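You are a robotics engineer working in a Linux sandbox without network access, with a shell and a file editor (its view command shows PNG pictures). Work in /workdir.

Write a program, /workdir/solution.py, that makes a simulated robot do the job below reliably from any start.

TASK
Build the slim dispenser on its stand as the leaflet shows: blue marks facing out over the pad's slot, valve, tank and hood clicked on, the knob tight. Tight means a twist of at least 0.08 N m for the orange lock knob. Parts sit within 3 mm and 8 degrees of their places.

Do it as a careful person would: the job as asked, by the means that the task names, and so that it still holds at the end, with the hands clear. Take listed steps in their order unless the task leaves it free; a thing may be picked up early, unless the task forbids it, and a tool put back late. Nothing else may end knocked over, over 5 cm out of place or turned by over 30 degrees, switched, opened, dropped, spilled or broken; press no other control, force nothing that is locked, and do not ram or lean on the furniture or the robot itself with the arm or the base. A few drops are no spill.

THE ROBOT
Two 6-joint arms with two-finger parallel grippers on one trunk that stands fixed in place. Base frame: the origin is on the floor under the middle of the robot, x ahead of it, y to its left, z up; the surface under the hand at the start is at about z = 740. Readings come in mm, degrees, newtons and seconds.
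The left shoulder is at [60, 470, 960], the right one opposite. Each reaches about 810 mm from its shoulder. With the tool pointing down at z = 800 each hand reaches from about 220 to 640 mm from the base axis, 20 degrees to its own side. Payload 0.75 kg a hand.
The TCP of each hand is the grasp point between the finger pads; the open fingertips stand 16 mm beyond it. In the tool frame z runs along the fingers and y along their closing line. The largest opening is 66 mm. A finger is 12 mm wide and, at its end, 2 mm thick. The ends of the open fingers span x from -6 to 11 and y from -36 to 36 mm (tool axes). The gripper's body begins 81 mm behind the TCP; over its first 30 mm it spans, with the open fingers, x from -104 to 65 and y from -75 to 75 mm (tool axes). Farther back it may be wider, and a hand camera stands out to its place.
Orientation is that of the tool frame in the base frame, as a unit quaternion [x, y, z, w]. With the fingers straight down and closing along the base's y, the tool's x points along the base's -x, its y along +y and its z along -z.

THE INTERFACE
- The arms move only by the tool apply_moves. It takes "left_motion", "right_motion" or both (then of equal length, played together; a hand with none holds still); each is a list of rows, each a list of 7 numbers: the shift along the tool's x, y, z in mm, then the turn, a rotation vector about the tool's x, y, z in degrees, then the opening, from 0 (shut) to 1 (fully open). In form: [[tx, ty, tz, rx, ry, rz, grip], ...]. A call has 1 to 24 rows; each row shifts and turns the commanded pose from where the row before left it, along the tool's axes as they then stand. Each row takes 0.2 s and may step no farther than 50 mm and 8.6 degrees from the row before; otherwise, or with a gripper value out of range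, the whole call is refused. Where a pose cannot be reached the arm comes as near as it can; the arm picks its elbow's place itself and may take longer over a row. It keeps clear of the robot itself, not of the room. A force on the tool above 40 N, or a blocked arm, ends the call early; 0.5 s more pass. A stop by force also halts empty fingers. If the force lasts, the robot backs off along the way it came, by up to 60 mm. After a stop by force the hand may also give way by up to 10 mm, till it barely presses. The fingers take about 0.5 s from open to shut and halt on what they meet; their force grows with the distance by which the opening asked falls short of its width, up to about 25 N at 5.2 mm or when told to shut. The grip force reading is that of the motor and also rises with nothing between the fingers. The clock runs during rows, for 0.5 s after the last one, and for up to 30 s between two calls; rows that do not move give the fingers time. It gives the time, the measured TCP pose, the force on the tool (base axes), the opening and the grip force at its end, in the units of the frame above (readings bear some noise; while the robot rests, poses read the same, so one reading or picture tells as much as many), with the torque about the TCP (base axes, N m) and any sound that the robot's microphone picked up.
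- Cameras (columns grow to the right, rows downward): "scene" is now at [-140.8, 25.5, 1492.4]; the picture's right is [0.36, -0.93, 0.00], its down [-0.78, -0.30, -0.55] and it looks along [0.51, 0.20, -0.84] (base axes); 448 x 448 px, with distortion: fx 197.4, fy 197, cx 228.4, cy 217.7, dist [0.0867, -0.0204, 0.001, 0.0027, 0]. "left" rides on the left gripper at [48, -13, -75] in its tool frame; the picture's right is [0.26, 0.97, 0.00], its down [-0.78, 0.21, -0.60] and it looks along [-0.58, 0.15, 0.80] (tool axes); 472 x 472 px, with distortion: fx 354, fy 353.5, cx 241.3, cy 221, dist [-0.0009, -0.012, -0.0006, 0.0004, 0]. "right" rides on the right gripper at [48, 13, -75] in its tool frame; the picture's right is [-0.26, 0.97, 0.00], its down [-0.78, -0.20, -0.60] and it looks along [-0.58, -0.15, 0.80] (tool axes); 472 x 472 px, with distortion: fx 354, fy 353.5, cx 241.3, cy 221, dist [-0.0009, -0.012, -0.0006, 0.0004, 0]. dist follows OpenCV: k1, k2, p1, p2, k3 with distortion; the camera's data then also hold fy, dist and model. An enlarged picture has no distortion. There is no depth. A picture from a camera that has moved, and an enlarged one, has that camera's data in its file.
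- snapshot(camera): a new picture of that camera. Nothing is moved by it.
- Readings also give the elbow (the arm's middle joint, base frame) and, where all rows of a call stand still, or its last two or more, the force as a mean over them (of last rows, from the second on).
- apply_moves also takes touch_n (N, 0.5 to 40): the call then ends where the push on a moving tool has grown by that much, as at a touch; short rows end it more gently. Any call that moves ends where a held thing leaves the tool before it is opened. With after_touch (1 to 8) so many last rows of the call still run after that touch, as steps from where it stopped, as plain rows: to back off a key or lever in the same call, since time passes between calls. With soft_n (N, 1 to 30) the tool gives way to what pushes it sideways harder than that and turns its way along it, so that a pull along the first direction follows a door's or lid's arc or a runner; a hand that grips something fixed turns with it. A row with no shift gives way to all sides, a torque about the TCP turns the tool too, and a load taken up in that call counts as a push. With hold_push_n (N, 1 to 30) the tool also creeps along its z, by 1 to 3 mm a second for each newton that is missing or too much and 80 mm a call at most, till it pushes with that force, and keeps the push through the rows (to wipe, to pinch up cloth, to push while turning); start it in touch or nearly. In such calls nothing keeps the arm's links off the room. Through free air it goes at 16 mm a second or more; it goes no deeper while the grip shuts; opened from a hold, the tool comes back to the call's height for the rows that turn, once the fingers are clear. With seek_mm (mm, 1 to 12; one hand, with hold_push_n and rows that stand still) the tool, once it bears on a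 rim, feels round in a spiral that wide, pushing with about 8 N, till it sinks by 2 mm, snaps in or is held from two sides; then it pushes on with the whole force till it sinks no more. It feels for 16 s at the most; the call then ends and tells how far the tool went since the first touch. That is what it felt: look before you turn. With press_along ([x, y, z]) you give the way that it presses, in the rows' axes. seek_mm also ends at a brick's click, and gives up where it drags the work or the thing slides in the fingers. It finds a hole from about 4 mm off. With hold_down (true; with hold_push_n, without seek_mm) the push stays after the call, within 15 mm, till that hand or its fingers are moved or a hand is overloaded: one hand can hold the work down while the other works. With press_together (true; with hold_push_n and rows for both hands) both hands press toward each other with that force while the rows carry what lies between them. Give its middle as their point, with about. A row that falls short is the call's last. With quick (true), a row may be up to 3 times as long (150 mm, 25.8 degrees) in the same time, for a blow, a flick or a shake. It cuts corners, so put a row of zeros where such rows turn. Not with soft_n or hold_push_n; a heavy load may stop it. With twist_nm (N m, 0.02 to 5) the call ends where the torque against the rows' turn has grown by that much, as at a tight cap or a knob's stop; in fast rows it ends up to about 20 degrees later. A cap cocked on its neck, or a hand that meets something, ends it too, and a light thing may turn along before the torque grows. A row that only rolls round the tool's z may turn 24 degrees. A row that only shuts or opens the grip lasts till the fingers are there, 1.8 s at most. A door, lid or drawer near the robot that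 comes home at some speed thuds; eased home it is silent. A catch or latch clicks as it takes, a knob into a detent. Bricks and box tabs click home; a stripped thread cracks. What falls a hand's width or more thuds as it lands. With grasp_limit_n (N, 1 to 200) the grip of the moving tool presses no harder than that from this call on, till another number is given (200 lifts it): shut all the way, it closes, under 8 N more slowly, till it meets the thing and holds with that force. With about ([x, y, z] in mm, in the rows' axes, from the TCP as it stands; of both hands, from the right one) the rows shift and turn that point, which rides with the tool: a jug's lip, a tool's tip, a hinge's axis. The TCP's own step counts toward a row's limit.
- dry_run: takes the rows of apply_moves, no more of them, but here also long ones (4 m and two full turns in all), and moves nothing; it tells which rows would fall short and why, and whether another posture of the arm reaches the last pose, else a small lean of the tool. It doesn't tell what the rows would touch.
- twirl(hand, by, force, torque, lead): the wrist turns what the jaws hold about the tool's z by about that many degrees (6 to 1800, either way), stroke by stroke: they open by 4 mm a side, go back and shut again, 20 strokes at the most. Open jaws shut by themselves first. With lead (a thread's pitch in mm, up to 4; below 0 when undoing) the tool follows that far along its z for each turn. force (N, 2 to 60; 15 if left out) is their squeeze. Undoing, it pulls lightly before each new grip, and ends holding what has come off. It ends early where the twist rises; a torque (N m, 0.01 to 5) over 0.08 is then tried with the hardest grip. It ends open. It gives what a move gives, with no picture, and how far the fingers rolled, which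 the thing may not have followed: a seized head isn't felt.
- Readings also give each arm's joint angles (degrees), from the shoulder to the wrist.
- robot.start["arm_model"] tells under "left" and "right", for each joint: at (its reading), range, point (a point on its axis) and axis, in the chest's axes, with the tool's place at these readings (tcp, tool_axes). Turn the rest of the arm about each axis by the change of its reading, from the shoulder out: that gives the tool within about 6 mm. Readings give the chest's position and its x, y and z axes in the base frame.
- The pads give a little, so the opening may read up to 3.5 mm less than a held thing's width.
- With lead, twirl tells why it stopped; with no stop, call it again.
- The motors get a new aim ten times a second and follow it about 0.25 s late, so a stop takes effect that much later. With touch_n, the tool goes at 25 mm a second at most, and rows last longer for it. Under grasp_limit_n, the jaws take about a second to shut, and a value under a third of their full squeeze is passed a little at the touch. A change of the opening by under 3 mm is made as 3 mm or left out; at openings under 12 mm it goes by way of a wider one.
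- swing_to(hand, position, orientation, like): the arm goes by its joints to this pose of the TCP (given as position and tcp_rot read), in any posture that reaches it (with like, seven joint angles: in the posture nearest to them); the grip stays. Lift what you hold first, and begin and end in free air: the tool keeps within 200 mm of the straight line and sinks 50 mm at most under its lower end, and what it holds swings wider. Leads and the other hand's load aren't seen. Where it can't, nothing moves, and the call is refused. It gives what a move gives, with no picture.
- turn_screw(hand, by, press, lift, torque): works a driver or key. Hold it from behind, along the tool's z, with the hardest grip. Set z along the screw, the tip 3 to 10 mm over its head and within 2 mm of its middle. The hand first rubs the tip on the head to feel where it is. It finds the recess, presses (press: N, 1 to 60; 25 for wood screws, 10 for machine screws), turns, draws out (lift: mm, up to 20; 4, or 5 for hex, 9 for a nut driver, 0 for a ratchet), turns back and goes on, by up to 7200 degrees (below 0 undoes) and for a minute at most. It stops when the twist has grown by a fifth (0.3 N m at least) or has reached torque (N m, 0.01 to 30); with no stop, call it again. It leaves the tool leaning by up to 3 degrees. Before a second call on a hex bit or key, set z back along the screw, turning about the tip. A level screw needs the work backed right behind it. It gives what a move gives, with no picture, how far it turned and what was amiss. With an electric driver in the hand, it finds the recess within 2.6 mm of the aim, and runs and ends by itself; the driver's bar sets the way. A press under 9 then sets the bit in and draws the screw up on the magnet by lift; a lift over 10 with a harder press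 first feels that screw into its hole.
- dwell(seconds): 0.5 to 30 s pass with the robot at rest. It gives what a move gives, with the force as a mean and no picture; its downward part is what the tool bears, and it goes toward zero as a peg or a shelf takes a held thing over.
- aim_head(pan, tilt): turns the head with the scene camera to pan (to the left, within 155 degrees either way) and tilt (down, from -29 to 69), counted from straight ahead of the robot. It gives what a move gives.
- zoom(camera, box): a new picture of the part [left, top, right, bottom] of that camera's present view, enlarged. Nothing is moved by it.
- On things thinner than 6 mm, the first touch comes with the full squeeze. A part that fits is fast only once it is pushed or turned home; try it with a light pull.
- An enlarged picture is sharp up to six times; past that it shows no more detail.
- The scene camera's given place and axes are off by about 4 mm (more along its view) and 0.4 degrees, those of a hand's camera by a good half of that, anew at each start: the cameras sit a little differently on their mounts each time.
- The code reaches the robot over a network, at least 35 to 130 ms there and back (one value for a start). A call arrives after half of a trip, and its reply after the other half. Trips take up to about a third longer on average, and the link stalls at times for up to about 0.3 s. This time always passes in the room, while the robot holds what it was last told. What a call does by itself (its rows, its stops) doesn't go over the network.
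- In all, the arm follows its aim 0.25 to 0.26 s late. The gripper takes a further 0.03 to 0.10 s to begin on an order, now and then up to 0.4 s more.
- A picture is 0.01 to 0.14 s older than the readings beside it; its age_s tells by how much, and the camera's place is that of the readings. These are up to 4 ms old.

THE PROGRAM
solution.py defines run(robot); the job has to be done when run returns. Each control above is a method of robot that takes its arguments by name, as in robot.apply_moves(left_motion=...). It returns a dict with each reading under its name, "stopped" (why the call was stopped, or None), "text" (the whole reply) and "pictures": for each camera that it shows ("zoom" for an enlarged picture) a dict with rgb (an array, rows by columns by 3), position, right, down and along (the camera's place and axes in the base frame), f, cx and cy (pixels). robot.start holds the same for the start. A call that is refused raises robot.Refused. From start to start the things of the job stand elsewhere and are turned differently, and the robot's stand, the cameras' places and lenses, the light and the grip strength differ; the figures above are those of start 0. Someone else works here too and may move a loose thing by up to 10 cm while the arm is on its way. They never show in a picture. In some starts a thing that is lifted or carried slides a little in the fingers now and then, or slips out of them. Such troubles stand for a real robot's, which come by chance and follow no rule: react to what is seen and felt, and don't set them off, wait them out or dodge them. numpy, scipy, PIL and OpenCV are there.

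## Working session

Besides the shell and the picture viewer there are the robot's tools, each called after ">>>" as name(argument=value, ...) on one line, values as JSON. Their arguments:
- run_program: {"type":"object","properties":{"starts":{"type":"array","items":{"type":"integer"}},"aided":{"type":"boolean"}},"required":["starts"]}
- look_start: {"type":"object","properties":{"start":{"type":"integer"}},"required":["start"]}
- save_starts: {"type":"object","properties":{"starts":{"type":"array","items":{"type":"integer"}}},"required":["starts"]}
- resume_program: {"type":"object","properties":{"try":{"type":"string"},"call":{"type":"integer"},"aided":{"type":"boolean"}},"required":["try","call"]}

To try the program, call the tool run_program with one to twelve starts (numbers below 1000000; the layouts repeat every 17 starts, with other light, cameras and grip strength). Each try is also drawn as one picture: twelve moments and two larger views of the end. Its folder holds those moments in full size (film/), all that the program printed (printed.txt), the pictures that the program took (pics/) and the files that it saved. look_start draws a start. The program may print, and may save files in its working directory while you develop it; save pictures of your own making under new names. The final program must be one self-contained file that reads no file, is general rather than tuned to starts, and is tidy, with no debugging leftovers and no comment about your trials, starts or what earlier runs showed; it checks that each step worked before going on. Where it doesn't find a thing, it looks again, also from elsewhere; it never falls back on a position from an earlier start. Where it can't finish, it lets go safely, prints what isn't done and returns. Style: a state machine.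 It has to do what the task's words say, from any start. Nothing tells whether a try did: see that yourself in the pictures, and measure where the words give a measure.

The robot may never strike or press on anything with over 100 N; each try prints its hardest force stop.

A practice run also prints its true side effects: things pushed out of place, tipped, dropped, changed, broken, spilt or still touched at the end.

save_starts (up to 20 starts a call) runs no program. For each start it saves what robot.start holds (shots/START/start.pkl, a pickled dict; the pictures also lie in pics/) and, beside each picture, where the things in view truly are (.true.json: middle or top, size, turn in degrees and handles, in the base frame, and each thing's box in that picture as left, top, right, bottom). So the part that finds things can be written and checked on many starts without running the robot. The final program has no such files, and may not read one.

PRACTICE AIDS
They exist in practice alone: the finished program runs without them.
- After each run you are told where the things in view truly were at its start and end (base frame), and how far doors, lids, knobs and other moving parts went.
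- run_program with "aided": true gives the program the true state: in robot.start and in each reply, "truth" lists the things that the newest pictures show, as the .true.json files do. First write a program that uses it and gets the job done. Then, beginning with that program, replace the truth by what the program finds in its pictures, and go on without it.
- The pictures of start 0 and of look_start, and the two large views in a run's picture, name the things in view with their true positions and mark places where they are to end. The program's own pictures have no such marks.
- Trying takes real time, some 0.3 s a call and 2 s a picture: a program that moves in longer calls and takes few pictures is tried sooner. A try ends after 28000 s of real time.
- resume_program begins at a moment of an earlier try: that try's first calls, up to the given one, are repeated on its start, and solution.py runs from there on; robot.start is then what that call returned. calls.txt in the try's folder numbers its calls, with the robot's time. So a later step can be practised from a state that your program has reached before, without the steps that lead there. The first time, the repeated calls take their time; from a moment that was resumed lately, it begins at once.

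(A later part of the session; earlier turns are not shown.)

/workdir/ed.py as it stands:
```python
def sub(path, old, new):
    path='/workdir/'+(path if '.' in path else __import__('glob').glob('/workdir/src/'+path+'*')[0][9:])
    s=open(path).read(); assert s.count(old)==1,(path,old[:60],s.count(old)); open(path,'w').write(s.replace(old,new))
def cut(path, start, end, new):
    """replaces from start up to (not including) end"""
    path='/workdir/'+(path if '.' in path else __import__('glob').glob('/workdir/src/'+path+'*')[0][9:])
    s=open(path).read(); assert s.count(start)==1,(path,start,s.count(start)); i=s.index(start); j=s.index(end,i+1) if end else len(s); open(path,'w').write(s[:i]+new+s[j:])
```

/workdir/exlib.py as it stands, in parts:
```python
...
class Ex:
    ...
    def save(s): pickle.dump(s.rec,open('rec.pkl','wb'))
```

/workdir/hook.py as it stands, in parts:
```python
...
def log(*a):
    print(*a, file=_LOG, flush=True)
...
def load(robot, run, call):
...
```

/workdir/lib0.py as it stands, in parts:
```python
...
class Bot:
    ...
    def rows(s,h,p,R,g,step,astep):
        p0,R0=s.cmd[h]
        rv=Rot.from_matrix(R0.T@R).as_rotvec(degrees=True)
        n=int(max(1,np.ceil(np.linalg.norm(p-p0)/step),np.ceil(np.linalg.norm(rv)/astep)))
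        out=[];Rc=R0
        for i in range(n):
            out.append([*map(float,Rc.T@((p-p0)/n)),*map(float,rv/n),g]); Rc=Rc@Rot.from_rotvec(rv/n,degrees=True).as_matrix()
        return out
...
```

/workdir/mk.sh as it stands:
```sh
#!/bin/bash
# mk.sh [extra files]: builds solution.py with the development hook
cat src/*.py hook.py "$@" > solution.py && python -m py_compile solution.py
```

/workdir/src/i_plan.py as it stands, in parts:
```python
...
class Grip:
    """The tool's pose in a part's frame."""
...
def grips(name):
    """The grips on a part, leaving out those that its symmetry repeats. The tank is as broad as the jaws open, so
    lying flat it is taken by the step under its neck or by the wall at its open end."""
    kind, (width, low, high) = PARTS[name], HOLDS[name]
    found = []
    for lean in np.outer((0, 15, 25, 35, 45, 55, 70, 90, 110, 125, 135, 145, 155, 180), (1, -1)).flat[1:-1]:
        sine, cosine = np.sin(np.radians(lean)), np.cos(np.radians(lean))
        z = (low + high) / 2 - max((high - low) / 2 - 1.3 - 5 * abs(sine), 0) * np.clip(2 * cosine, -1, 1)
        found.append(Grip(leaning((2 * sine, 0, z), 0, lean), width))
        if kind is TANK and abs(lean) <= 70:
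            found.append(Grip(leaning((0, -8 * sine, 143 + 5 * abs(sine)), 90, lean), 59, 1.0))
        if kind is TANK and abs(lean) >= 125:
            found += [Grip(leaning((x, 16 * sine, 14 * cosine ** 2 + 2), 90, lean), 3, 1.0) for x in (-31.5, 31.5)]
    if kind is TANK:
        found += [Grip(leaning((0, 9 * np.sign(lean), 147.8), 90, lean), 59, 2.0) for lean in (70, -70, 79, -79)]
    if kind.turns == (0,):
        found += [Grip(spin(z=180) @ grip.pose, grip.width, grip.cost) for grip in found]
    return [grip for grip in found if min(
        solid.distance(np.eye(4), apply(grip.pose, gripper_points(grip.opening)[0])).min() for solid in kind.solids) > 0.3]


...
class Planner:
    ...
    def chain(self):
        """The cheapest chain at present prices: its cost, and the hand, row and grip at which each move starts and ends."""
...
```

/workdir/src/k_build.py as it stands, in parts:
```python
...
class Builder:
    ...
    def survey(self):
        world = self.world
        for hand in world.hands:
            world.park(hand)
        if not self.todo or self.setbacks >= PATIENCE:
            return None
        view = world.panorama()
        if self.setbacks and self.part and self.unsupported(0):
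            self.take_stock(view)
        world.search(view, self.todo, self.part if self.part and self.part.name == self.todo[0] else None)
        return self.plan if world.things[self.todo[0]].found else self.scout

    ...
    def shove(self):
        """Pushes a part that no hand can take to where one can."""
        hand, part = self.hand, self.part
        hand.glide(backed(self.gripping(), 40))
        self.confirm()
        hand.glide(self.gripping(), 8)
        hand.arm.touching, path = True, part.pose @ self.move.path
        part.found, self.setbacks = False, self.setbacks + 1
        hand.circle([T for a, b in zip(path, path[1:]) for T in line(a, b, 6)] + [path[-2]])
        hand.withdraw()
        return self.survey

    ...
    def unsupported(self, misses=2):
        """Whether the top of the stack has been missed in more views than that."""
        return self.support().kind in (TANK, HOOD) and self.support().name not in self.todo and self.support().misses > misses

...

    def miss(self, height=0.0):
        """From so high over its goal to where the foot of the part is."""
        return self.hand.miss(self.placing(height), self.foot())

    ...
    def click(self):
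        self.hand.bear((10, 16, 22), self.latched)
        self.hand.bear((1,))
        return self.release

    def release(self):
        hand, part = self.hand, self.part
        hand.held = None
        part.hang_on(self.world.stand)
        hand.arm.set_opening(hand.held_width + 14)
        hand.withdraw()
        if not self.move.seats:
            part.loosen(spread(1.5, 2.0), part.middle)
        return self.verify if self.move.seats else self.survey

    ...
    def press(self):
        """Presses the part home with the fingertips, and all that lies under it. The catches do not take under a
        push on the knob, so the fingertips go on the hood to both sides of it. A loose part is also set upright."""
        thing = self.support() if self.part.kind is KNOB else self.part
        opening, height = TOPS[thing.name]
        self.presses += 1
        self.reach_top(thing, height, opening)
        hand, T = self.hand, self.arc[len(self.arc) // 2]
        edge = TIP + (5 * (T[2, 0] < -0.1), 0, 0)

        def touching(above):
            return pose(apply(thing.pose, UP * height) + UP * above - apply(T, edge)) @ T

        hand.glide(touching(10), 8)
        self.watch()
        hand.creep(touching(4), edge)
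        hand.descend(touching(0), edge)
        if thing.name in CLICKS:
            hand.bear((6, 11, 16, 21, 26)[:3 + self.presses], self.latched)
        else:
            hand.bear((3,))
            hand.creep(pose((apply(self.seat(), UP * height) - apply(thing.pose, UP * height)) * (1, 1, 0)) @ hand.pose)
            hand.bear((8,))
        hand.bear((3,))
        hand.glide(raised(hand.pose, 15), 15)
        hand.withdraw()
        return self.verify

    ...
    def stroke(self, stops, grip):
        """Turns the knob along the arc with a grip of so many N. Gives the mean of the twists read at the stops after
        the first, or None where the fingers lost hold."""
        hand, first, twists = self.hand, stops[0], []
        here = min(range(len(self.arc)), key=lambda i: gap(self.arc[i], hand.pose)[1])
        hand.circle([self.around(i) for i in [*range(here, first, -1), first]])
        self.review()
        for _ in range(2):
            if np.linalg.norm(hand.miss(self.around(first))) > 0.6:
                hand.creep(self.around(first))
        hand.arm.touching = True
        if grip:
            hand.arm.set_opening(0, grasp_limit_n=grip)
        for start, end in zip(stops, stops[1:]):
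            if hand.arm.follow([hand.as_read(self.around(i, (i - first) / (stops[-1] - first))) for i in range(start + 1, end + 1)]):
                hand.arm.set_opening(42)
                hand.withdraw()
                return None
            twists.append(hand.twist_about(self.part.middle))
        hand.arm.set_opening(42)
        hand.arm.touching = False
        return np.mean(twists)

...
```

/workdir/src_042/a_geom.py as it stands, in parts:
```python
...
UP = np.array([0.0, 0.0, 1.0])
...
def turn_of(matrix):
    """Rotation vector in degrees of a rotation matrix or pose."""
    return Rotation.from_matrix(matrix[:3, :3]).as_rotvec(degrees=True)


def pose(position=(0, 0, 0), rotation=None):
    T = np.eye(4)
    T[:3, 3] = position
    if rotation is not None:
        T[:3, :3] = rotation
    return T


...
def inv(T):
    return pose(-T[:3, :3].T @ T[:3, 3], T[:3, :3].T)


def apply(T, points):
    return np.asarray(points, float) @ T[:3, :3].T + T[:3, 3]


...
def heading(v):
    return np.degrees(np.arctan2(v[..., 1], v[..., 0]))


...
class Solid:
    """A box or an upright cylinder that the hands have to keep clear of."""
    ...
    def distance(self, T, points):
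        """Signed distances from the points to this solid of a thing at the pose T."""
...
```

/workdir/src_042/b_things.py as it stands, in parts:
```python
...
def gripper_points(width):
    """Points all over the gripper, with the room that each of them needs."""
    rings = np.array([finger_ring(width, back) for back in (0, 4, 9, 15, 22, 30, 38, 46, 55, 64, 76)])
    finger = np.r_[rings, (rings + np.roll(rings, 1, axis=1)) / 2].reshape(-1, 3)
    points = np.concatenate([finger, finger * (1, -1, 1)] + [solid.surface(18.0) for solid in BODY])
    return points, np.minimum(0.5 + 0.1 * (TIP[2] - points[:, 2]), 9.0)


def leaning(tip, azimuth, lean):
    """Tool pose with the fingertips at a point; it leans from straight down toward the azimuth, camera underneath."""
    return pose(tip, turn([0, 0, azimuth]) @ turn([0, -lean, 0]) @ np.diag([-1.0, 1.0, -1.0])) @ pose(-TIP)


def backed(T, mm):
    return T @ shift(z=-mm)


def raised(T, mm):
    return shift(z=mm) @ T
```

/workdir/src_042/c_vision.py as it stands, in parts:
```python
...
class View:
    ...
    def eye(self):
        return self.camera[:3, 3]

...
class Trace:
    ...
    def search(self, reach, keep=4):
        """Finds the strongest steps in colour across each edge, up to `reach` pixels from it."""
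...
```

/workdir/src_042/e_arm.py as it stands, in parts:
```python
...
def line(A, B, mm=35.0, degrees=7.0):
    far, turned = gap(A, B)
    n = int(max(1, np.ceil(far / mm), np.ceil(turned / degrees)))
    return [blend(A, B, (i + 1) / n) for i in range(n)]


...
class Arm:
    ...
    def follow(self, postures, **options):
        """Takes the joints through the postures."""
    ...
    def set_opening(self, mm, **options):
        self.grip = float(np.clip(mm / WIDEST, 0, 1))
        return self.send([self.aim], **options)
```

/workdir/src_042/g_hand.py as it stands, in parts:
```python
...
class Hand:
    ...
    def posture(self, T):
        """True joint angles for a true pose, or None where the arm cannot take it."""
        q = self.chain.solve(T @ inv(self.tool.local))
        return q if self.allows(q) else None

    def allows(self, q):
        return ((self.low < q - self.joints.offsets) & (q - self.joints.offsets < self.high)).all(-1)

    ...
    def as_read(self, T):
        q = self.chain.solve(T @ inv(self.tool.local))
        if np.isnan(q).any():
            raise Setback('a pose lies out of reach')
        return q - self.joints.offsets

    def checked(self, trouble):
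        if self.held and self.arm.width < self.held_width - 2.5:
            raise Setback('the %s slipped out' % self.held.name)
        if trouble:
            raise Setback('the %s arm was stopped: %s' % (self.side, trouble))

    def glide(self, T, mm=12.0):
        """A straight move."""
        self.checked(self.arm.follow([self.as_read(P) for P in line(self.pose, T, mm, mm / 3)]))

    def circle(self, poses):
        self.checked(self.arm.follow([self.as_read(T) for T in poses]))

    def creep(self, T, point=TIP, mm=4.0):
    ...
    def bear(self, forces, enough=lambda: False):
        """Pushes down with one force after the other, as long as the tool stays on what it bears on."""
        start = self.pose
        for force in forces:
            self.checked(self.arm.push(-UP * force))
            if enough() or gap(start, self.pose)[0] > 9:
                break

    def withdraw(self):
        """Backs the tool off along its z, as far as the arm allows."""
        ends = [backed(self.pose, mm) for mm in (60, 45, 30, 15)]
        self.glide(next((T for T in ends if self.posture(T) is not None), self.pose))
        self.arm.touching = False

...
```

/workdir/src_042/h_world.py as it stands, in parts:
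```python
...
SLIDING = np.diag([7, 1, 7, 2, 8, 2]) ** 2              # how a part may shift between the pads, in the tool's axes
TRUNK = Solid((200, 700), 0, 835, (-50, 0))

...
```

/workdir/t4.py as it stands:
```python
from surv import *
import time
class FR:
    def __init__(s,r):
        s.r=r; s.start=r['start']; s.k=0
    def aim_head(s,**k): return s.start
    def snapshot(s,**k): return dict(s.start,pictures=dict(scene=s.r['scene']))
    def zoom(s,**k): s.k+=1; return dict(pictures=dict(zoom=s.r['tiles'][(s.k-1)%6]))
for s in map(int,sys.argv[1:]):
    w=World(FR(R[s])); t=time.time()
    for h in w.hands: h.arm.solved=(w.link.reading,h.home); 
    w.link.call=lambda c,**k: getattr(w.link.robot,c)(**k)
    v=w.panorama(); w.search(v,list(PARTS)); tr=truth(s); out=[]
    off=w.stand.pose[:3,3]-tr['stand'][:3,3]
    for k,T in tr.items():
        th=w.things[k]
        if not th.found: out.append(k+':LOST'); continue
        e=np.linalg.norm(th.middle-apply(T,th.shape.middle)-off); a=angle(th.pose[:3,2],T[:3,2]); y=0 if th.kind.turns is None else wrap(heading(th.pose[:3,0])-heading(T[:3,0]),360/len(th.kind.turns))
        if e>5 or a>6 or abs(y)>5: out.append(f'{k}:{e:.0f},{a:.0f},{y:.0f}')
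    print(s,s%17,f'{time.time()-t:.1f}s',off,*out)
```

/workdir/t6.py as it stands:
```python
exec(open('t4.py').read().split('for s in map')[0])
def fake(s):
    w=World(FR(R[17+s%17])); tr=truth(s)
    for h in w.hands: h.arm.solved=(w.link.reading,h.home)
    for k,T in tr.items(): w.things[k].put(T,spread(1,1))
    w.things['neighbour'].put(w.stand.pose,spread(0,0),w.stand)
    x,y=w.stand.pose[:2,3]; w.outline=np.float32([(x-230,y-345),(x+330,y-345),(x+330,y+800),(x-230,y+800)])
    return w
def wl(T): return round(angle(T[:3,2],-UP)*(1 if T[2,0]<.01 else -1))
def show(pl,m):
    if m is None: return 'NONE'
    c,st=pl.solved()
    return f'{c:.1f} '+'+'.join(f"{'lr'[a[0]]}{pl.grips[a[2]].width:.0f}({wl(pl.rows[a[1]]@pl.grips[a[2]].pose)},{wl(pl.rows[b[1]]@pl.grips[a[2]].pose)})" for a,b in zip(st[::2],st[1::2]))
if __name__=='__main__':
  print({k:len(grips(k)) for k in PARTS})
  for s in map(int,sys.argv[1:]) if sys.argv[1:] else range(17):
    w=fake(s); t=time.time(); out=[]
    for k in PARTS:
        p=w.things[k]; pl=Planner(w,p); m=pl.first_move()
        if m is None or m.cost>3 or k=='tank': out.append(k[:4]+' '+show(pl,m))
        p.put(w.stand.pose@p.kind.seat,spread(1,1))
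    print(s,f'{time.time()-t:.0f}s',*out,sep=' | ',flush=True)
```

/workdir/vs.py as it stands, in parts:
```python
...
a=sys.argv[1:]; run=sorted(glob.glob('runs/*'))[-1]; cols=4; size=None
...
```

View /workdir/runs/043_start8/film.png

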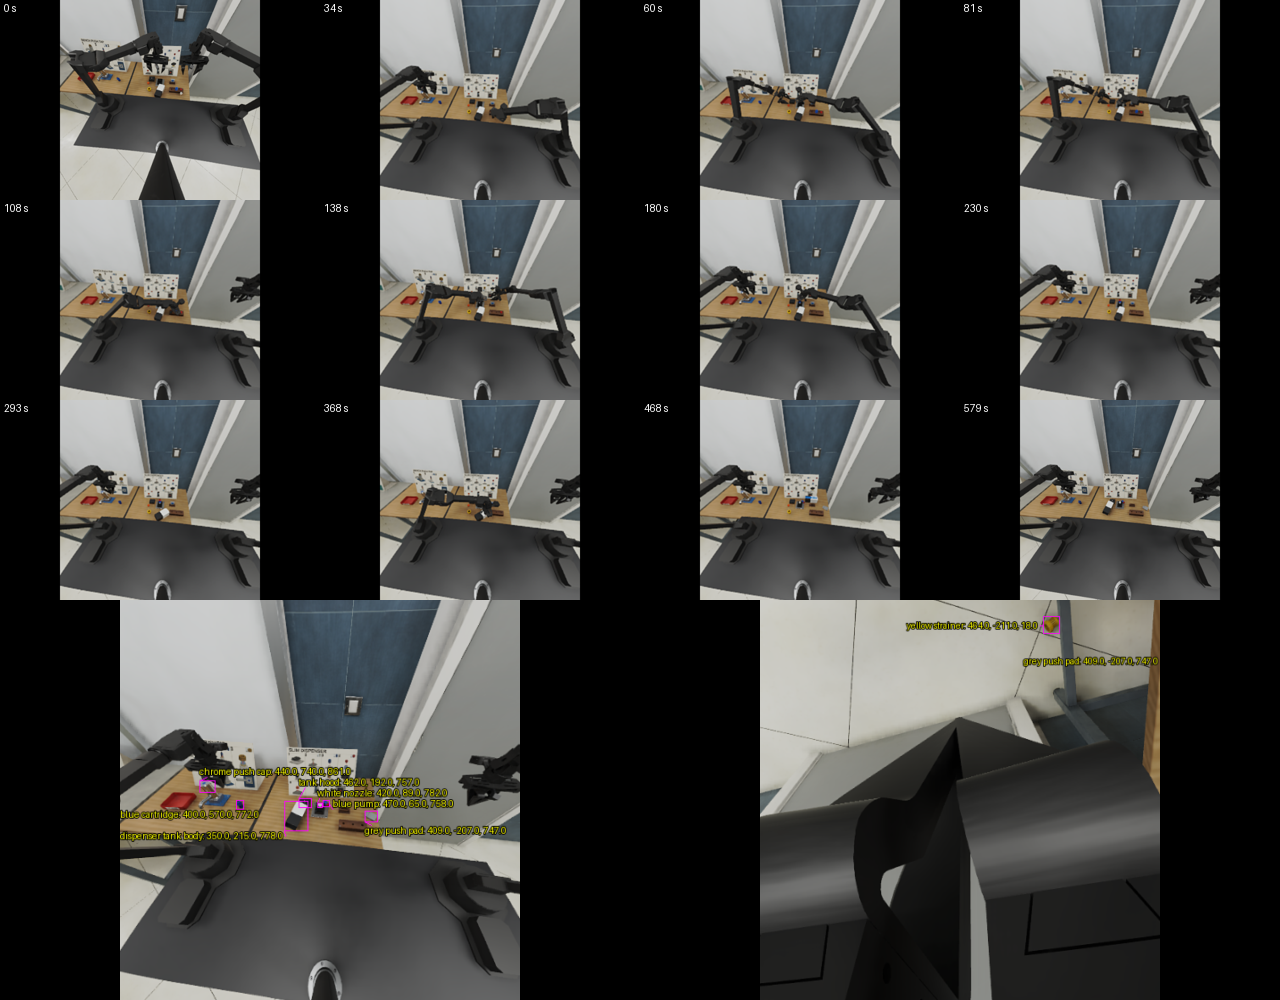

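```bash
cd /workdir && sed -n '13,41p;205,242p;262,284p' runs/043_start8/log.txt | cut -c1-260
```

```text
APPROACH tank left 0 20 4.5 shove cpu7 #187
  t230 l1 at[ 290.   467.3 1055.1] lag[ 2.1  2.7  2.5  1.1 -0.4  0.3] F[ 1.4  0.2 -0.4] w0.0   
  t233 l13 at[335.1 147.8 858.8] lag[ 4.5 -1.3 -4.9  0.1 -0.2 -0. ] F[-1.5  1.4  0.6] w0.0   
      2 True tank s=0.80 p=0.94 v=0.37 d=[ 0.8 -0.4  0.  -0.4 -0.  -0.2]  at[292.4  76.  768.1]
SHOVE cpu8 #190
  t235 l4 at[355.9 132.9 822.9] lag[ 4.3  1.1 -2.9 -0.1 -0.4  0.1] F[-2.2  0.8  0.7] w0.0   
      3 True tank s=0.75 p=0.75 v=0.23 d=[ 0.6  0.4  0.8 -0.2  0.3  0. ]  at[292.9  75.9 768.1]
  t237 l5 at[361.6 126.2 783.3] lag[ 4.   1.8 -2.1  0.4 -0.2  0.1] F[-2.5  1.4  0.6] w0.0   
  t242 l22 at[357.5  46.3 783.7] lag[-17.1 -15.5   7.1  -1.9  -0.3  -1.9] F[5.  7.2 3.1] w0.0   
  t243 l5 at[345.3  60.4 841. ] lag[-0.2  0.2  4.7 -0.3 -0.5  0.1] F[ 1.9 -4.  -1.2] w0.0   
SURVEY cpu8 #195
  t248 l17 at[ 290.6  466.7 1048.1] lag[-2.4  1.4  3.9  1.   0.1 -0. ] F[2.5 0.3 0.8] w0.0   
   TRUE  body(281, 49, 768, 90)
      4 True hood s=0.84 p=1.00 v=1.00 d=[ 0.1  0.  -0.1 -0.  -0.1 -0. ]  at[462.4 191.5 757. ]
      4 True pad s=0.90 p=0.99 v=0.79 d=[ 0.1 -0.  -0.1 -0.   0.  -0. ]  at[434.3 -56.2 775.6]
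      4 True strainer s=0.78 p=1.00 v=1.00 d=[ 0.1  0.  -0.1 -0.   0.1 -0.6]  at[302.9 195.1 758.5]
      4 True knob s=0.80 p=1.00 v=1.00 d=[-0.  -0.  -0.   0.  -0.   0.1]  at[400.9 227.  747. ]
      seek tank True (0.81, array([280.4,  49.2, 768. ]), array([ 0.6, -0.8,  0. ]))
PLAN cpu10 #202
APPROACH tank left 0 0 4.4 shove cpu13 #202
  t254 l1 at[ 289.6  466.4 1047.5] lag[-1.4  1.7  4.5  1.1  0.  -0. ] F[ 2.1 -0.5  0.9] w0.0   
  t258 l18 at[202.1  55.  866. ] lag[ 1.2 -3.6 -1.4 -0.   0.2  0.1] F[-1.4  2.1  0. ] w0.0   
      5 True tank s=0.79 p=1.00 v=0.65 d=[ 1.1 -0.4 -0.8 -0.1  0.  -0.2]  at[281.   49.1 768. ]
SHOVE cpu13 #205
  t260 l4 at[206.1  49.1 827.6] lag[-0.6  4.1 -6.5  0.9  0.5  0.1] F[ 0.6 -0.4  1. ] w0.0   
      6 True tank s=0.83 p=1.00 v=0.34 d=[ 0.1  0.1 -0.3  0.3  0.1  0.3]  at[281.1  49.  768. ]
  t262 l6 at[205.6  52.  792.4] lag[ -2.9   4.5 -14.    1.1   0.4   0.2] F[-0.3  0.3  1.2] w0.0   
SETBACK the left arm was stopped: left hand out of reach, approached as far as the arm can: row 6 (row 6: the arm would meet the robot's body; short by 7.0 mm and 0.0 degrees)
RECOVER cpu14 #208
      39 True tank s=0.95 p=1.00 v=0.20 d=[-0.   0.2  0.1  0.1 -0.1 -0. ]  seat[ 0.5  0.7 13.7] [-0.6 -0.3 -1. ] inhand[-0.1  0.1  0.2] [ 0.3  0.3 -0. ]
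   TRUE  body(420, 92, 865, 0)
      40 True tank s=0.85 p=1.00 v=0.38 d=[ 0.  -0.   0.  -0.   0.   0.1]  seat[ 0.5  0.7 13.7] [-0.6 -0.3 -1. ] inhand[-0.1  0.1  0.2] [ 0.3  0.3 -0. ]
      40 None stand 
  t426 r1 at[401.   80.  937.7] lag[-2.7 -2.3 -1.5 -0.1  0.1  0.4] F[ 1.3  0.4 -0.3] w58.2   
  t427 r1 at[400.7  79.8 936.8] lag[-0.9 -3.3  1.5  0.1  0.2  0.2] F[ 0.8 -0.8 -0.3] w58.2   
INSERT tank [ 0.5 12.   1.2] 1 0 cpu56 #324
  t428 r1 at[399.8  79.9 936.5] lag[ 2.2 -4.8 -2.4  0.1  0.2 -0. ] F[0.6 1.1 0.6] w58.2   
  t429 r1 at[399.3  79.3 934.8] lag[ 3.7 -5.2 -2.9 -0.   0.2 -0.2] F[1.7 1.2 0.8] w58.2   
  t430 r1 at[401.2  79.2 931.2] lag[ 5.7 -2.8  3.2  0.4  0.  -0.2] F[-2.5 -2.7 -0.6] w58.2   
  t430 r1 at[401.5  79.4 930.9] lag[ 5.7 -2.7  2.3  0.5 -0.1 -0.2] F[-2.2 -2.6  0.3] w58.2   
  t431 r1 at[402.4  79.9 928.3] lag[ 5.1 -2.9  3.7  0.6 -0.2 -0.2] F[-3.9 -2.1  0.5] w58.2   
  t432 r1 at[402.7  80.1 927.9] lag[ 5.  -3.   1.3  0.5 -0.4 -0.2] F[-1.3 -1.6  0.8] w58.2   
  t434 r4 at[402.7  80.3 927.6] lag[  1.2  -6.3 -15.2  -1.7   0.6  -0. ] F[-2.1 -1.8  6.3] w58.2   
   TRUE  body(420, 91, 853, 0)
      41 True tank s=0.81 p=1.00 v=0.38 d=[ 0.2 -0.8 -1.7  0.7 -0.1 -0.2]  seat[ 0.5 -0.1  1. ] [-0.5  0.  -0.7] inhand[ 2.2  0.  -0.7] [ 0.6 -0.4 -0.1]
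      42 True stand s=0.81 p=1.00 v=0.35 d=[ 0.   0.  -0.1  0.   0.   0.1] 
      42 True tank s=0.96 p=1.00 v=0.23 d=[-0.1  0.2 -0.9 -0.1  0.2  0.1]  seat[ 0.2 -0.2  0.4] [-0.7  0.1 -0.6] inhand[ 2.3  0.  -0.5] [ 0.5 -0.2 -0. ]
      43 True tank s=0.83 p=1.00 v=0.38 d=[-0.  -0.2  0.2  0.1 -0.   0. ]  seat[ 0.2 -0.2  0.5] [-0.7  0.1 -0.5] inhand[ 2.3  0.1 -0.6] [ 0.5 -0.3 -0.1]
      43 None stand 
CLICK tank [0.3 0.5 0.8] 1 0 cpu56 #334
  t436 r4 at[403.1  80.3 927.4] lag[ -1.4  -9.9 -34.6  -3.7   0.6   0.3] F[-2.8 -3.3 14.7] w58.2   
  t437 r4 at[402.8  80.1 925.3] lag[ -2.8 -13.5 -51.9  -5.2   1.2   0.2] F[-4.1 -3.4 20.8] w58.3    heard: snap
  t439 r4 at[402.9  79.9 925.4] lag[ 2.2 -4.  -3.9 -0.3  0.3 -0.2] F[-2.7 -3.2  5.1] w58.2   
RELEASE tank [ 3.9 -2.1  1.9] 2 0 cpu56 #337
  t440 r1 at[402.5  79.7 923.7] lag[ 2.6 -3.8 -2.2 -0.2  0.1 -0.1] F[-0.8 -0.2  1.9] w66.0   
  t442 r6 at[406.6  24.5 939.9] lag[ 0.4 -5.4 13.6  0.6 -0.9  0.2] F[ 3.   3.7 -1.1] w66.0    heard: pop
VERIFY tank [ 3.9 -2.1  1.9] 2 1 cpu56 #339
   TRUE  valve(434, 47, 777, 162) body(434, -3, 828, 54)
      44 True stand s=0.78 p=1.00 v=0.44 d=[-0.  -0.1  0.2 -0.1 -0.   0.1] 
      44 None tank  seat[ 0.1 -3.8 -2.2] [-1.9  0.   0.2]
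   TRUE  valve(442, 47, 764, 99) body(446, -31, 790, 78)
      45 False tank s=0.31 p=0.54 v=0.48 d=[ 0.5  1.9 -1.6 -2.7 -0.4  0.7]  seat[ 0.1 -3.8 -2.2] [-1.9  0.   0.2]
      45 None stand 
   TRUE  valve(457, 50, 758, 90) body(459, -45, 785, 89)
      46 False tank s=0.41 p=0.55 v=0.55 d=[-10.5  -2.8  -6.2  -0.3  -2.6   1.7]  seat[ 0.1 -3.8 -2.2] [-1.9  0.   0.2]
      46 None stand 
SETBACK the tank is not on its seat
GRASP cpu68 #355
  t474 r4 at[ 491.5 -108.8  802.6] lag[ 4.1 -1.9  0.6 -0.1 -0.7  0.4] F[-3.3 -1.6  0.2] w66.0   
      49 True tank s=0.68 p=0.75 v=0.90 d=[ 0.5  0.2  0.1  0.  -0.  -0.2]  seat[ 80.5 -55.8  -2.3] [ 68.4  69.6 -68.6]
  t476 r6 at[492.4 -97.2 787.5] lag[ 3.2  0.1  0.4 -0.1 -0.6  0.4] F[-3.8 -1.1  0.9] w66.0   
      50 True tank s=0.70 p=0.73 v=0.95 d=[ 0.2  0.6 -0.2  0.1 -0.1 -0.1]  seat[ 80.5 -55.8  -2.3] [ 68.4  69.6 -68.6]
  t478 r4 at[490.7 -86.7 779.3] lag[ 3.6  0.1  0.6 -0.  -0.3 -0. ] F[-2.3 -2.8  1.6] w66.0   
      51 True tank s=0.64 p=0.72 v=0.95 d=[-0.3  0.1  0.1  0.  -0.   0.1]  seat[ 80.4 -55.7  -2.3] [ 68.4  69.6 -68.5]
  t479 r1 at[491.8 -84.9 777.9] lag[ 2.5  0.5  0.2 -0.1 -0.3  0.2] F[-3.4 -1.7  1.6] w66.0   
  t480 r1 at[491.2 -84.2 777.9] lag[ 2.8  0.9  5.4  0.1 -0.7  0.3] F[-3.3 -1.6  0.2] w66.0   
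  t482 r1 at[491.  -83.8 778.8] lag[ 3.   0.5  4.5  0.  -0.7 -0. ] F[-1.3 -1.  -0.2] w55.2  {'grasp_limit_n': 200} 
      52 True tank s=0.69 p=0.61 v=0.93 d=[ 0.   0.3  0.6 -0.  -0.1  0.5]  seat[ 79.8 -55.5  -1.7] [ 68.   69.8 -68.1] inhand[ 0.8 -0.1  0.2] [ 0.2 -0.3 -0. ]
LIFT cpu69 #365
  t484 r5 at[489.7 -84.6 807.5] lag[ 4.9 -1.8 13.5  0.4 -1.4 -0.3] F[ 2.6  2.7 -3.4] w55.2   
   TRUE  body(499, -41, 802, 90)
      53 True tank s=0.70 p=0.67 v=0.93 d=[-0.1 -0.   0.  -0.   0.2  0. ]  seat[ 75.9 -56.1  26.2] [ 66.8  70.4 -68.3] inhand[ 0.8 -0.1  0.2] [ 0.1 -0.2  0.1]
CARRY cpu69 #367
  t492 r24 at[305.   48.3 961.9] lag[ 2.9 -0.3 18.5  1.7 -1.1  0.3] F[-0.3 -1.2 -2.5] w55.4   
  t494 r8 at[261.6  85.8 935.7] lag[ -1.   -5.  -26.1  -0.4   0.7   0.4] F[0.2 0.1 0.9] w0.0   stopped in row 7 (right hand): the held thing left the tool; the commanded pose is now the measured one
SETBACK the tank slipped out
RECOVER cpu72 #369
SURVEY cpu72 #369
  t500 r24 at[ 359.6 -428.1 1043.1] lag[-1.1 -2.7  5.7 -1.  -0.5 -1.1] F[2.1 1.  2.1] w0.0    heard: thud, thud
  t502 r5 at[ 300.5 -476.8 1047. ] lag[-3.1 -0.3  6.1 -1.2 -0.5 -1.2] F[2.  0.7 1.1] w0.0   
```

```bash
cd /workdir && cat > x8.py <<'E'
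import re
def main(b):
    w=b.world; out=[]
    for h in w.hands:
        s=1 if h.side=='left' else -1
        for op in (0,66):
            h.arm.set_opening(op)
            for x in (165,185,205,225,250,280):
                for y,daz,lean in ((50,0,0),(50,0,20),(50,40,20),(50,-40,0),(-50,0,35),(150,0,0),(150,50,0),(0,60,35),(0,45,45),(100,-60,20)):
                    tip=np.array([x,y*s,940.]); az=heading(tip-h.chain.shoulder)+daz*s
                    Ts=[leaning(tip-UP*8*k,az,lean) for k in range(24)]
                    if any(h.posture(T) is None for T in Ts): continue
                    aim=h.arm.aim; rows=[]
                    for T in Ts:
                        st=inv(aim)@T; aim=T; rows.append([*map(float,st[:3,3]),*map(float,turn_of(st)),op/66])
                    try: r=w.link.robot.dry_run(**{h.side+'_motion':rows})
                    except Exception as e: log('ERR',str(e)[:100]); continue
                    out.append((h.side,op,x,y,daz,lean,Ts,r['text']))
    _pk.dump(out,open('dry.pkl','wb')); log(out[0][-1]); log(out[-1][-1])
E
./mk.sh x8.py
```

```text
(no output)
```

>>> run_program(starts=[8], aided=true)

```text
start 8: the program ran to its end; ended at 28 s after 220 calls; force stops 0; side effects: none; picture: runs/044_start8/film.png
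truly, at the start (base frame, mm): white nozzle middle [282.0, -152.0, 760.0], turned -146.0 degrees; blue pump middle [325.0, -100.0, 784.0], turned -90.0 degrees; grey push pad middle [435.0, -55.0, 775.0], turned -90.0 degrees; yellow strainer middle [302.0, 195.0, 758.0], turned 159.0 degrees; red valve middle [325.0, -150.0, 776.0], turned -90.0 degrees; dispenser tank body middle [292.0, 76.0, 768.0], turned -15.0 degrees; tank hood middle [461.0, 192.0, 757.0], turned -180.0 degrees; orange lock knob middle [400.0, 227.0, 747.0], turned -161.0 degrees; dispenser leaflet middle [628.0, 104.0, 873.0], turned -88.0 degrees
truly, at the end (base frame, mm): white nozzle middle [282.0, -152.0, 760.0], turned -146.0 degrees; blue pump middle [325.0, -100.0, 784.0], turned -90.0 degrees; grey push pad middle [435.0, -55.0, 775.0], turned -90.0 degrees; yellow strainer middle [302.0, 195.0, 758.0], turned 159.0 degrees; red valve middle [325.0, -150.0, 776.0], turned -90.0 degrees; dispenser tank body middle [292.0, 76.0, 768.0], turned -15.0 degrees; tank hood middle [461.0, 192.0, 757.0], turned -180.0 degrees; orange lock knob middle [400.0, 227.0, 747.0], turned -161.0 degrees; dispenser leaflet middle [628.0, 104.0, 873.0], turned -88.0 degrees
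snaps 0 pops 0 unheard 0 twists [] strokes 0 0
```

```bash
cd /workdir && cut -c1-900 runs/044_start8/log.txt | tail -8; cat > t26.py <<'E'
from t6 import *
import pickle,re
np.set_printoptions(suppress=True, precision=0, linewidth=200)
D=pickle.load(open('runs/044_start8/dry.pkl','rb')); w=fake(8)
res=[]
for side,op,x,y,daz,lean,Ts,txt in D:
    rows=[int(m) for m in re.findall(r'row (\d+)[^;\n]*?robot.s body',txt)]
    pts,needs=gripper_points(op)
    def cl(T):
        d=TRUNK.distance(np.eye(4),apply(T,pts)); i=(d-needs).argmin(); return d[i]-needs[i],pts[i],apply(T,pts[i])
    if rows:
        k=min(rows)-1; res.append((cl(Ts[k])[0],'STOP',side[0],op,x,y,daz,lean,k,*cl(Ts[k])[1:]))
    else:
        k=int(np.argmin([cl(T)[0] for T in Ts])); res.append((cl(Ts[k])[0],'ok',side[0],op,x,y,daz,lean,k,*cl(Ts[k])[1:]))
res.sort(key=lambda r:-r[0])
for r in [r for r in res if r[1]=='STOP'][:25]+[r for r in res if r[1]=='ok'][-10:]: print(round(r[0]),*r[1:])
print(len(res),sum(r[1]=='STOP' for r in res))
E
python t26.py
```

```text
  t1 l1 at[ 274.3   92.1 1069.8] lag[ 0.3  0.3  0.   0.1 -0.1 -0. ] F[-0.1 -0.6 -0.2] w0.0   
  t8 l1 at[ 274.7   92.7 1069.7] lag[-0.1 -0.3  0.1  0.   0.1  0. ] F[-0.4  1.3 -0.8] w66.0   
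  t15 r1 at[ 260.5 -127.7 1088.4] lag[-0.5 -0.5 -0.5 -0.2  0.1  0. ] F[0.4 0.9 0.7] w0.0   
  t22 r1 at[ 259.9 -128.  1088.1] lag[ 0.1 -0.2 -0.2 -0.1 -0.   0. ] F[-0.1  0.   0.3] w66.0   
left hand would fall short: row 16, 17, 18, 19, 20, 21, 22, 23, 24 (row 16: the arm would meet the robot's body; short by 8.0 mm and 0.0 degrees; no clear posture reaches the last pose from here)
every row is in reach
18 STOP r 0 185 150 50 0 16 [ 14.  15. -14.] [ 170. -139.  842.]
17 STOP r 66 205 100 -60 20 15 [-10.  44.  -6.] [ 167. -124.  845.]
17 STOP l 66 205 100 -60 20 15 [-10. -44.  -6.] [167. 124. 845.]
17 STOP r 66 225 100 -60 20 23 [-29.  59. -60.] [ 175. -131.  838.]
14 STOP l 0 185 150 50 0 17 [ 15. -18. -22.] [167. 137. 842.]
14 STOP r 0 185 100 -60 20 18 [-16.  18. -22.] [ 168. -109.  838.]
14 STOP l 0 185 100 -60 20 18 [-16. -18. -22.] [168. 109. 838.]
12 STOP l 0 205 50 -40 0 22 [-29. -26. -60.] [169.  29. 840.]
12 STOP r 0 205 50 -40 0 22 [-29.  26. -60.] [169. -29. 840.]
11 STOP l 66 225 150 0 0 19 [ 19. -59. -39.] [165. 137. 843.]
11 STOP r 66 225 150 0 0 19 [ 19.  59. -39.] [ 165. -137.  843.]
11 STOP l 66 185 150 50 0 15 [ 12. -44.  -6.] [162. 111. 842.]
11 STOP r 0 185 50 0 0 17 [ 15.  18. -22.] [164. -57. 842.]
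11 STOP l 0 185 50 0 0 17 [ 15. -18. -22.] [164.  57. 842.]
11 STOP r 66 185 150 50 0 15 [12. 44. -6.] [ 162. -111.  842.]
11 STOP r 0 185 150 0 0 17 [ 15.  18. -22.] [ 163. -155.  842.]
11 STOP l 0 185 150 0 0 17 [ 15. -18. -22.] [163. 155. 842.]
10 STOP l 66 225 50 0 0 19 [ 19. -59. -39.] [164.  43. 843.]
10 STOP r 66 225 50 0 0 19 [ 19.  59. -39.] [164. -43. 843.]
10 STOP l 66 205 150 0 0 15 [ 12. -44.  -6.] [161. 140. 842.]
10 STOP r 66 205 150 0 0 15 [12. 44. -6.] [ 161. -140.  842.]
9 STOP l 66 205 50 0 0 15 [ 12. -44.  -6.] [160.  44. 842.]
9 STOP r 66 205 50 0 0 15 [12. 44. -6.] [160. -44. 842.]
9 STOP r 66 205 50 -40 0 15 [-10.  44.  -6.] [159. -54. 842.]
9 STOP l 66 205 50 -40 0 15 [-10. -44.  -6.] [159.  54. 842.]
1 ok l 66 225 150 50 0 23 [ 66. -28. -70.] [157. 137. 842.]
1 ok r 0 225 150 50 0 23 [ 66.  28. -70.] [ 157. -137.  842.]
1 ok r 66 225 150 50 0 23 [ 66.  28. -70.] [ 157. -137.  842.]
-2 ok l 0 205 150 50 0 23 [ 66. -28. -70.] [137. 140. 842.]
-2 ok r 0 250 50 0 20 23 [ 32.  75. -81.] [157. -74. 837.]
-2 ok r 66 250 50 0 20 23 [ 32.  75. -81.] [157. -74. 837.]
-2 ok l 0 250 50 0 20 23 [ 32. -75. -81.] [157.  74. 837.]
-2 ok l 66 250 50 0 20 23 [ 32. -75. -81.] [157.  74. 837.]
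-7 ok l 0 225 50 0 20 23 [ 32. -75. -81.] [133.  79. 837.]
-7 ok r 0 225 50 0 20 23 [ 32.  58. -81.] [149. -85. 837.]
216 146
```

```bash
cd /workdir && cat >> t26.py <<'E'
for edge in (160,164,168,172):
  for top in (826,830,835):
    S=Solid((200,700),0,top,(edge-200,0)); miss=[]; lost=0
    for side,op,x,y,daz,lean,Ts,txt in D:
        m=re.search(r'row (\d+)[^;\n]*?robot.s body',txt); k=int(m.group(1))-1 if m else 24
        pts,needs=gripper_points(op); c=np.array([(S.distance(np.eye(4),apply(T,pts))-needs).min() for T in Ts])
        if k<24: miss.append(c[k])
        lost+=(c[:k]<0).sum()
    print(edge,top,np.sort(miss)[-6:],lost)
E
python t26.py | tail -12
```

```text
160 826 [ 8.  8.  9. 12. 12. 12.] 59
160 830 [ 7.  7.  8. 10. 10. 10.] 108
160 835 [5. 6. 7. 8. 8. 9.] 162
164 826 [5. 5. 6. 8. 8. 9.] 69
164 830 [3. 4. 4. 7. 7. 7.] 122
164 835 [1. 2. 3. 4. 4. 6.] 192
168 826 [1. 1. 2. 5. 5. 5.] 88
168 830 [0. 0. 1. 3. 3. 3.] 155
168 835 [-1. -1. -0.  1.  1.  2.] 235
172 826 [-0. -0. -0.  1.  1.  1.] 125
172 830 [-3. -3. -2. -0. -0.  1.] 205
172 835 [-4. -4. -4. -2. -2. -2.] 292
```

```bash
cd /workdir && python - <<'E'
from ed import *
sub('h','TRUNK = Solid((200, 700), 0, 835, (-50, 0))','TRUNK = Solid((200, 700), 0, 828, (-28, 0))')
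E
for a in "281 49 -53" "276 48 -44" "263 37 -59" "270 45 -65"; do echo $a; python t25.py $a | grep -v '^. 3 '; done
```

```text
281 49 -53
1 59 45 0.7 2.0 rack-2/-2 pad1/1 pad8/7 pad19/19 pad32/32 pad12/12
1 59 35 0.6 1.6 rack-1/-1 rack5/5 rack22/22 pad35/35 pad49/49 pad26/27
1 59 20 0.3 1.4 rack-1/-1 rack9/9 rack27/27 rack51/50 pad70/50 rack34/34
1 59 20 0.3 2.4 rack-6/-7 rack-5/-5 rack11/11 rack34/34 pad58/50 rack18/18
1 59 11 0.2 2.7 rack-4/-5 rack-3/-3 rack13/13 rack38/38 rack62/50 rack19/19
1 59 65 -0.9 2.0 pad-13/-13 pad-16/-16 pad-14/-14 pad-12/-12 pad-1/-1 pad4/4
1 59 55 -0.8 1.6 pad-10/-10 pad-6/-6 pad-5/-5 pad5/5 pad18/18 pad6/6
1 59 45 -0.7 1.3 rack-2/-2 rack3/3 pad7/7 pad25/25 pad36/36 pad17/17
1 59 35 -0.6 1.1 rack-0/-0 rack5/5 pad21/21 pad40/40 pad51/50 rack32/32
1 59 20 -0.3 1.0 rack-1/-1 rack9/9 rack27/28 rack51/50 pad72/50 rack34/34
1 59 20 -0.3 2.0 rack-6/-6 rack-5/-5 rack11/11 rack34/35 rack58/50 rack18/18
1 59 11 -0.2 2.1 rack-4/-4 rack-3/-3 rack13/13 rack38/38 rack62/50 rack19/19
NONE
276 48 -44
1 59 45 0.7 2.0 pad-12/-12 pad-15/-15 pad-2/-2 pad19/19 pad30/30 pad-2/-2
1 59 35 0.6 1.6 pad-13/-13 pad-5/-5 pad14/14 pad37/37 pad48/48 pad13/13
1 59 20 0.3 1.4 rack-1/-1 rack9/9 rack27/27 rack51/50 pad73/50 rack34/34
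1 59 20 0.3 2.4 rack-11/-11 rack-8/-8 rack11/11 rack34/34 rack58/50 rack18/18
1 59 11 0.2 2.7 rack-9/-9 rack-7/-7 rack13/13 rack38/38 rack62/50 rack19/19
1 59 65 -0.9 2.5 pad-15/-15 pad-16/-16 pad-16/-16 pad-10/-10 pad-3/-2 pad-13/-13
1 59 55 -0.8 1.6 pad-13/-13 pad-14/-15 pad-14/-14 pad2/2 pad15/15 pad-4/-3
1 59 45 -0.7 1.3 pad-10/-10 pad-9/-9 pad-5/-5 pad15/15 pad33/33 pad10/10
1 59 35 -0.6 1.1 rack-3/-3 pad2/2 pad18/18 pad38/38 pad51/50 pad29/29
1 59 20 -0.3 1.0 rack-1/-1 rack9/9 rack27/28 rack51/50 rack74/50 rack34/34
1 59 20 -0.3 2.0 rack-10/-10 rack-8/-8 rack11/11 rack34/35 rack58/50 rack18/18
0 59 11 -0.2 9.6 rack-9/-9 rack-7/-7 rack13/13 rack38/38 rack62/50 rack19/19
1 59 11 -0.2 2.1 rack-9/-9 rack-7/-7 rack13/13 rack38/38 rack62/50 rack19/19
NONE
263 37 -59
1 59 45 0.7 2.0 rack-8/-8 rack-4/-4 rack10/10 pad33/33 pad44/44 rack19/19
1 59 35 0.6 1.6 rack6/6 rack10/10 rack22/22 rack42/42 rack63/50 rack35/35
1 59 20 0.3 1.4 rack10/10 rack14/13 rack28/28 rack51/50 rack74/50 rack37/37
1 59 20 0.3 2.4 rack-1/-1 rack4/3 rack12/12 rack34/34 rack58/50 rack22/22
1 59 11 0.2 2.7 rack3/3 rack7/7 rack15/15 rack38/38 rack62/50 rack23/23
1 59 65 -0.9 2.0 rack-24/-24 rack-24/-24 rack-16/-17 rack-5/-5 rack14/14 rack3/3
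1 59 55 -0.8 1.6 rack-13/-13 rack-7/-7 rack5/5 rack19/19 pad32/33 rack22/22
1 59 45 -0.7 1.3 rack5/5 rack8/8 rack17/17 pad34/34 pad48/48 rack34/34
1 59 35 -0.6 1.1 rack8/8 rack10/11 rack22/22 rack42/42 rack63/50 rack35/35
1 59 20 -0.3 1.0 rack11/11 rack14/14 rack28/28 rack51/50 rack74/50 rack37/37
1 59 20 -0.3 2.0 rack3/3 rack5/5 rack12/12 rack34/35 rack58/50 rack22/22
1 59 11 -0.2 2.1 rack6/6 rack8/8 rack15/15 rack38/38 rack62/50 rack23/23
3.2 r59(-35,55)
270 45 -65
1 59 45 0.7 2.0 rack-16/-16 rack-9/-9 rack6/6 rack29/29 pad49/49 rack19/19
1 59 35 0.6 1.6 rack6/6 rack10/10 rack22/22 rack42/42 rack63/50 rack36/36
1 59 20 0.3 1.4 rack11/10 rack14/14 rack28/28 rack51/50 rack74/50 rack37/37
1 59 20 0.3 2.4 rack-0/-0 rack4/4 rack12/12 rack34/34 rack58/50 rack23/23
1 59 11 0.2 2.7 rack3/3 rack7/7 rack16/16 rack38/38 rack62/50 rack23/23
1 59 65 -0.9 2.0 rack-25/-26 rack-24/-24 rack-20/-20 rack-9/-9 rack9/9 rack3/3
1 59 55 -0.8 1.6 rack-13/-13 rack-7/-7 rack5/5 rack19/19 rack35/35 rack22/22
1 59 45 -0.7 1.3 rack6/6 rack8/8 rack17/17 rack35/35 rack52/50 rack35/35
1 59 35 -0.6 1.1 rack8/9 rack11/11 rack22/22 rack42/42 rack63/50 rack36/36
1 59 20 -0.3 1.0 rack12/12 rack14/14 rack28/28 rack51/50 rack74/50 rack37/37
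1 59 20 -0.3 2.0 rack3/3 rack6/6 rack12/12 rack34/35 rack58/50 rack23/23
1 59 11 -0.2 2.1 rack6/6 rack9/9 rack16/16 rack38/38 rack62/50 rack23/23
3.2 r59(-35,55)
```

```bash
cd /workdir && python - <<'E'
from ed import *
sub('i','''        found += [Grip(leaning((0, 9 * np.sign(lean), 147.8), 90, lean), 59, 2.0) for lean in (70, -70, 79, -79)]
''','''        found += [Grip(leaning((0, -15 * np.sign(lean), 143 + 5 * np.sin(np.radians(abs(lean)))), 90, lean), 59, 2.0)
                  for lean in np.outer((45, 55, 70, 79), (1, -1)).flat]
''')
cut('g','    def withdraw(self):','    def miss(','''    def withdraw(self, rise=0.0):
        """Lifts the tool by so many mm and backs it off along its z, as far as the arm allows."""
        start = raised(self.pose, rise)
        ends = [backed(start, mm) for mm in (60, 45, 30, 15)]
        self.follow(line(self.pose, start, 5) + line(start, next((T for T in ends if self.posture(T) is not None), start), 12))
        self.arm.touching = False

''')
sub('g','''    def glide(self, T, mm=12.0):
        """A straight move."""
        self.checked(self.arm.follow([self.as_read(P) for P in line(self.pose, T, mm, mm / 3)]))

    def circle(self, poses):
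        self.checked(self.arm.follow([self.as_read(T) for T in poses]))
''','''    def follow(self, poses):
        self.checked(self.arm.follow([self.as_read(T) for T in poses]))

    def glide(self, T, mm=12.0):
        """A straight move."""
        self.follow(line(self.pose, T, mm, mm / 3))
''')
sub('k','hand.circle([T for a, b in zip(path','hand.follow([T for a, b in zip(path')
sub('k','hand.circle([self.around','hand.follow([self.around')
sub('k','''        hand.glide(raised(hand.pose, 15), 15)
        hand.withdraw()
''','''        hand.withdraw(15)
''')
sub('k','''        self.hand.bear((1,))
''','''        self.hand.bear((0,))
''')
sub('k','''        hand.arm.set_opening(hand.held_width + 14)
        hand.withdraw()
''','''        hand.arm.set_opening(hand.held_width + 14)
        hand.withdraw(10 * (part.pose[2, 2] > 0.9))
''')
sub('k',"if self.setbacks and self.part and self.unsupported(0):","if self.setbacks and self.part and (self.unsupported(0) or not self.part.found):")
E
cat vs.py | head -30; ls runs/043_start8/pics | tail -30 | tr '\n' ' '; sed -n '284,300p' runs/043_start8/log.txt | cut -c1-150
```

```text
"""vs.py [run] n n n-m ... : sheet of overlay pictures"""
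import sys,glob,numpy as np
from PIL import Image
a=sys.argv[1:]; run=sorted(glob.glob('runs/*'))[-1]; cols=4; size=None
if not a[0].replace('-','').isdigit() or a[0].startswith('0'): run=sorted(glob.glob('runs/'+a.pop(0)+'*'))[-1]
ns=[]
for x in a:
    if x.startswith('c'): cols=int(x[1:])
    elif x.startswith('s'): size=int(x[1:])
    else: ns+=list(range(int(x.split('-')[0]),int(x.split('-')[-1])+1))
ims=[Image.open(f'{run}/v{n:03d}.jpg') for n in ns]
size=size or (400 if len(ims)>4 else 472 if len(ims)>1 else max(ims[0].size))
for i in ims: i.thumbnail((size,size))
cols=min(cols,len(ims)); h=max(i.size[1] for i in ims); W=Image.new('RGB',(size*cols,h*((len(ims)+cols-1)//cols)))
for k,i in enumerate(ims): W.paste(i,(k%cols*size,k//cols*h))
W.save('/tmp/a.png')
402_zoom.json 402_zoom.png 406_zoom.json 406_zoom.png 408_zoom.json 408_zoom.png 414_zoom.json 414_zoom.png 415_zoom.json 415_zoom.png 416_zoom.json 416_zoom.png 417_zoom.json 417_zoom.png 418_zoom.json 418_zoom.png 419_zoom.json 419_zoom.png 421_zoom.json 421_zoom.png 425_zoom.json 425_zoom.png 428_zoom.json 428_zoom.png 431_zoom.json 431_zoom.png 435_zoom.json 435_zoom.png 438_zoom.json 438_zoom.png   t502 r5 at[ 300.5 -476.8 1047. ] lag[-3.1 -0.3  6.1 -1.2 -0.5 -1.2] F[2.  0.7 1.1] w0.0   
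   TRUE  body(350, 215, 778, 90) hood(462, 192, 757, 0) knob(401, 235, 747, 0, -163)
      54 True hood s=0.57 p=0.89 v=1.00 d=[ 0.2  0.1  0.2 -0.  -0.  -0. ]  at[459.3 192.6 756.9]
      54 True pad s=0.76 p=1.00 v=1.00 d=[ 0.1  0.  -0.1  0.  -0.  -0. ]  at[ 405.4 -207.3  746.9]
      54 False strainer s=0.08 p=0.01 v=1.00 d=[-0.1 -0.1 -0.1  0.  -0.   0.1]  at[300.2 195.7 758.4]
      54 False knob s=0.00 p=0.00 v=1.00 d=[-0. -0. -0.  0.  0.  0.]  at[397.7 227.8 747. ]
      seek tank False (0.37, array([349.2, 203.6, 768. ]), array([ 0.9, -0.4, -0. ]))
      seek strainer False None
      seek knob False None
SCOUT cpu76 #377
  t510 l17 at[ 453.4  254.5 1031.1] lag[ 1.4 -3.9  7.7 -0.6 -1.8 -0.6] F[-2.9  0.  -0.7] w0.0   
      seek tank False (np.float32(0.3), array([558.3, -28.4, 816. ]), array([-0.,  0.,  1.]))
      seek strainer False None
      seek knob False None
  t515 l16 at[ 290.   463.7 1055.1] lag[-0.5  1.9  3.   0.5 -0.9  1. ] F[ 1.9 -0.4  1.4] w0.0   
  t519 r15 at[ 296.1 -324.8  919.6] lag[-1.4  0.7 -3.2 -1.3  0.1  0.3] F[-0.3 -0.8  2.2] w0.0   
      seek tank False (np.float64(0.32), array([562.9, -93.8, 816. ]), array([-0., -0., -1.]))
```

```bash
cd /workdir && python vs.py 043 54 && python - <<'E'
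from PIL import Image
i=Image.open('/tmp/a.png'); print(i.size); w,h=i.size; i.crop((w*0.25,h*0.3,w*0.8,h*0.9)).resize((int(w*.55*1.6),int(h*.6*1.6))).save('/tmp/a.png')
E
```

```text
(927, 630)
```

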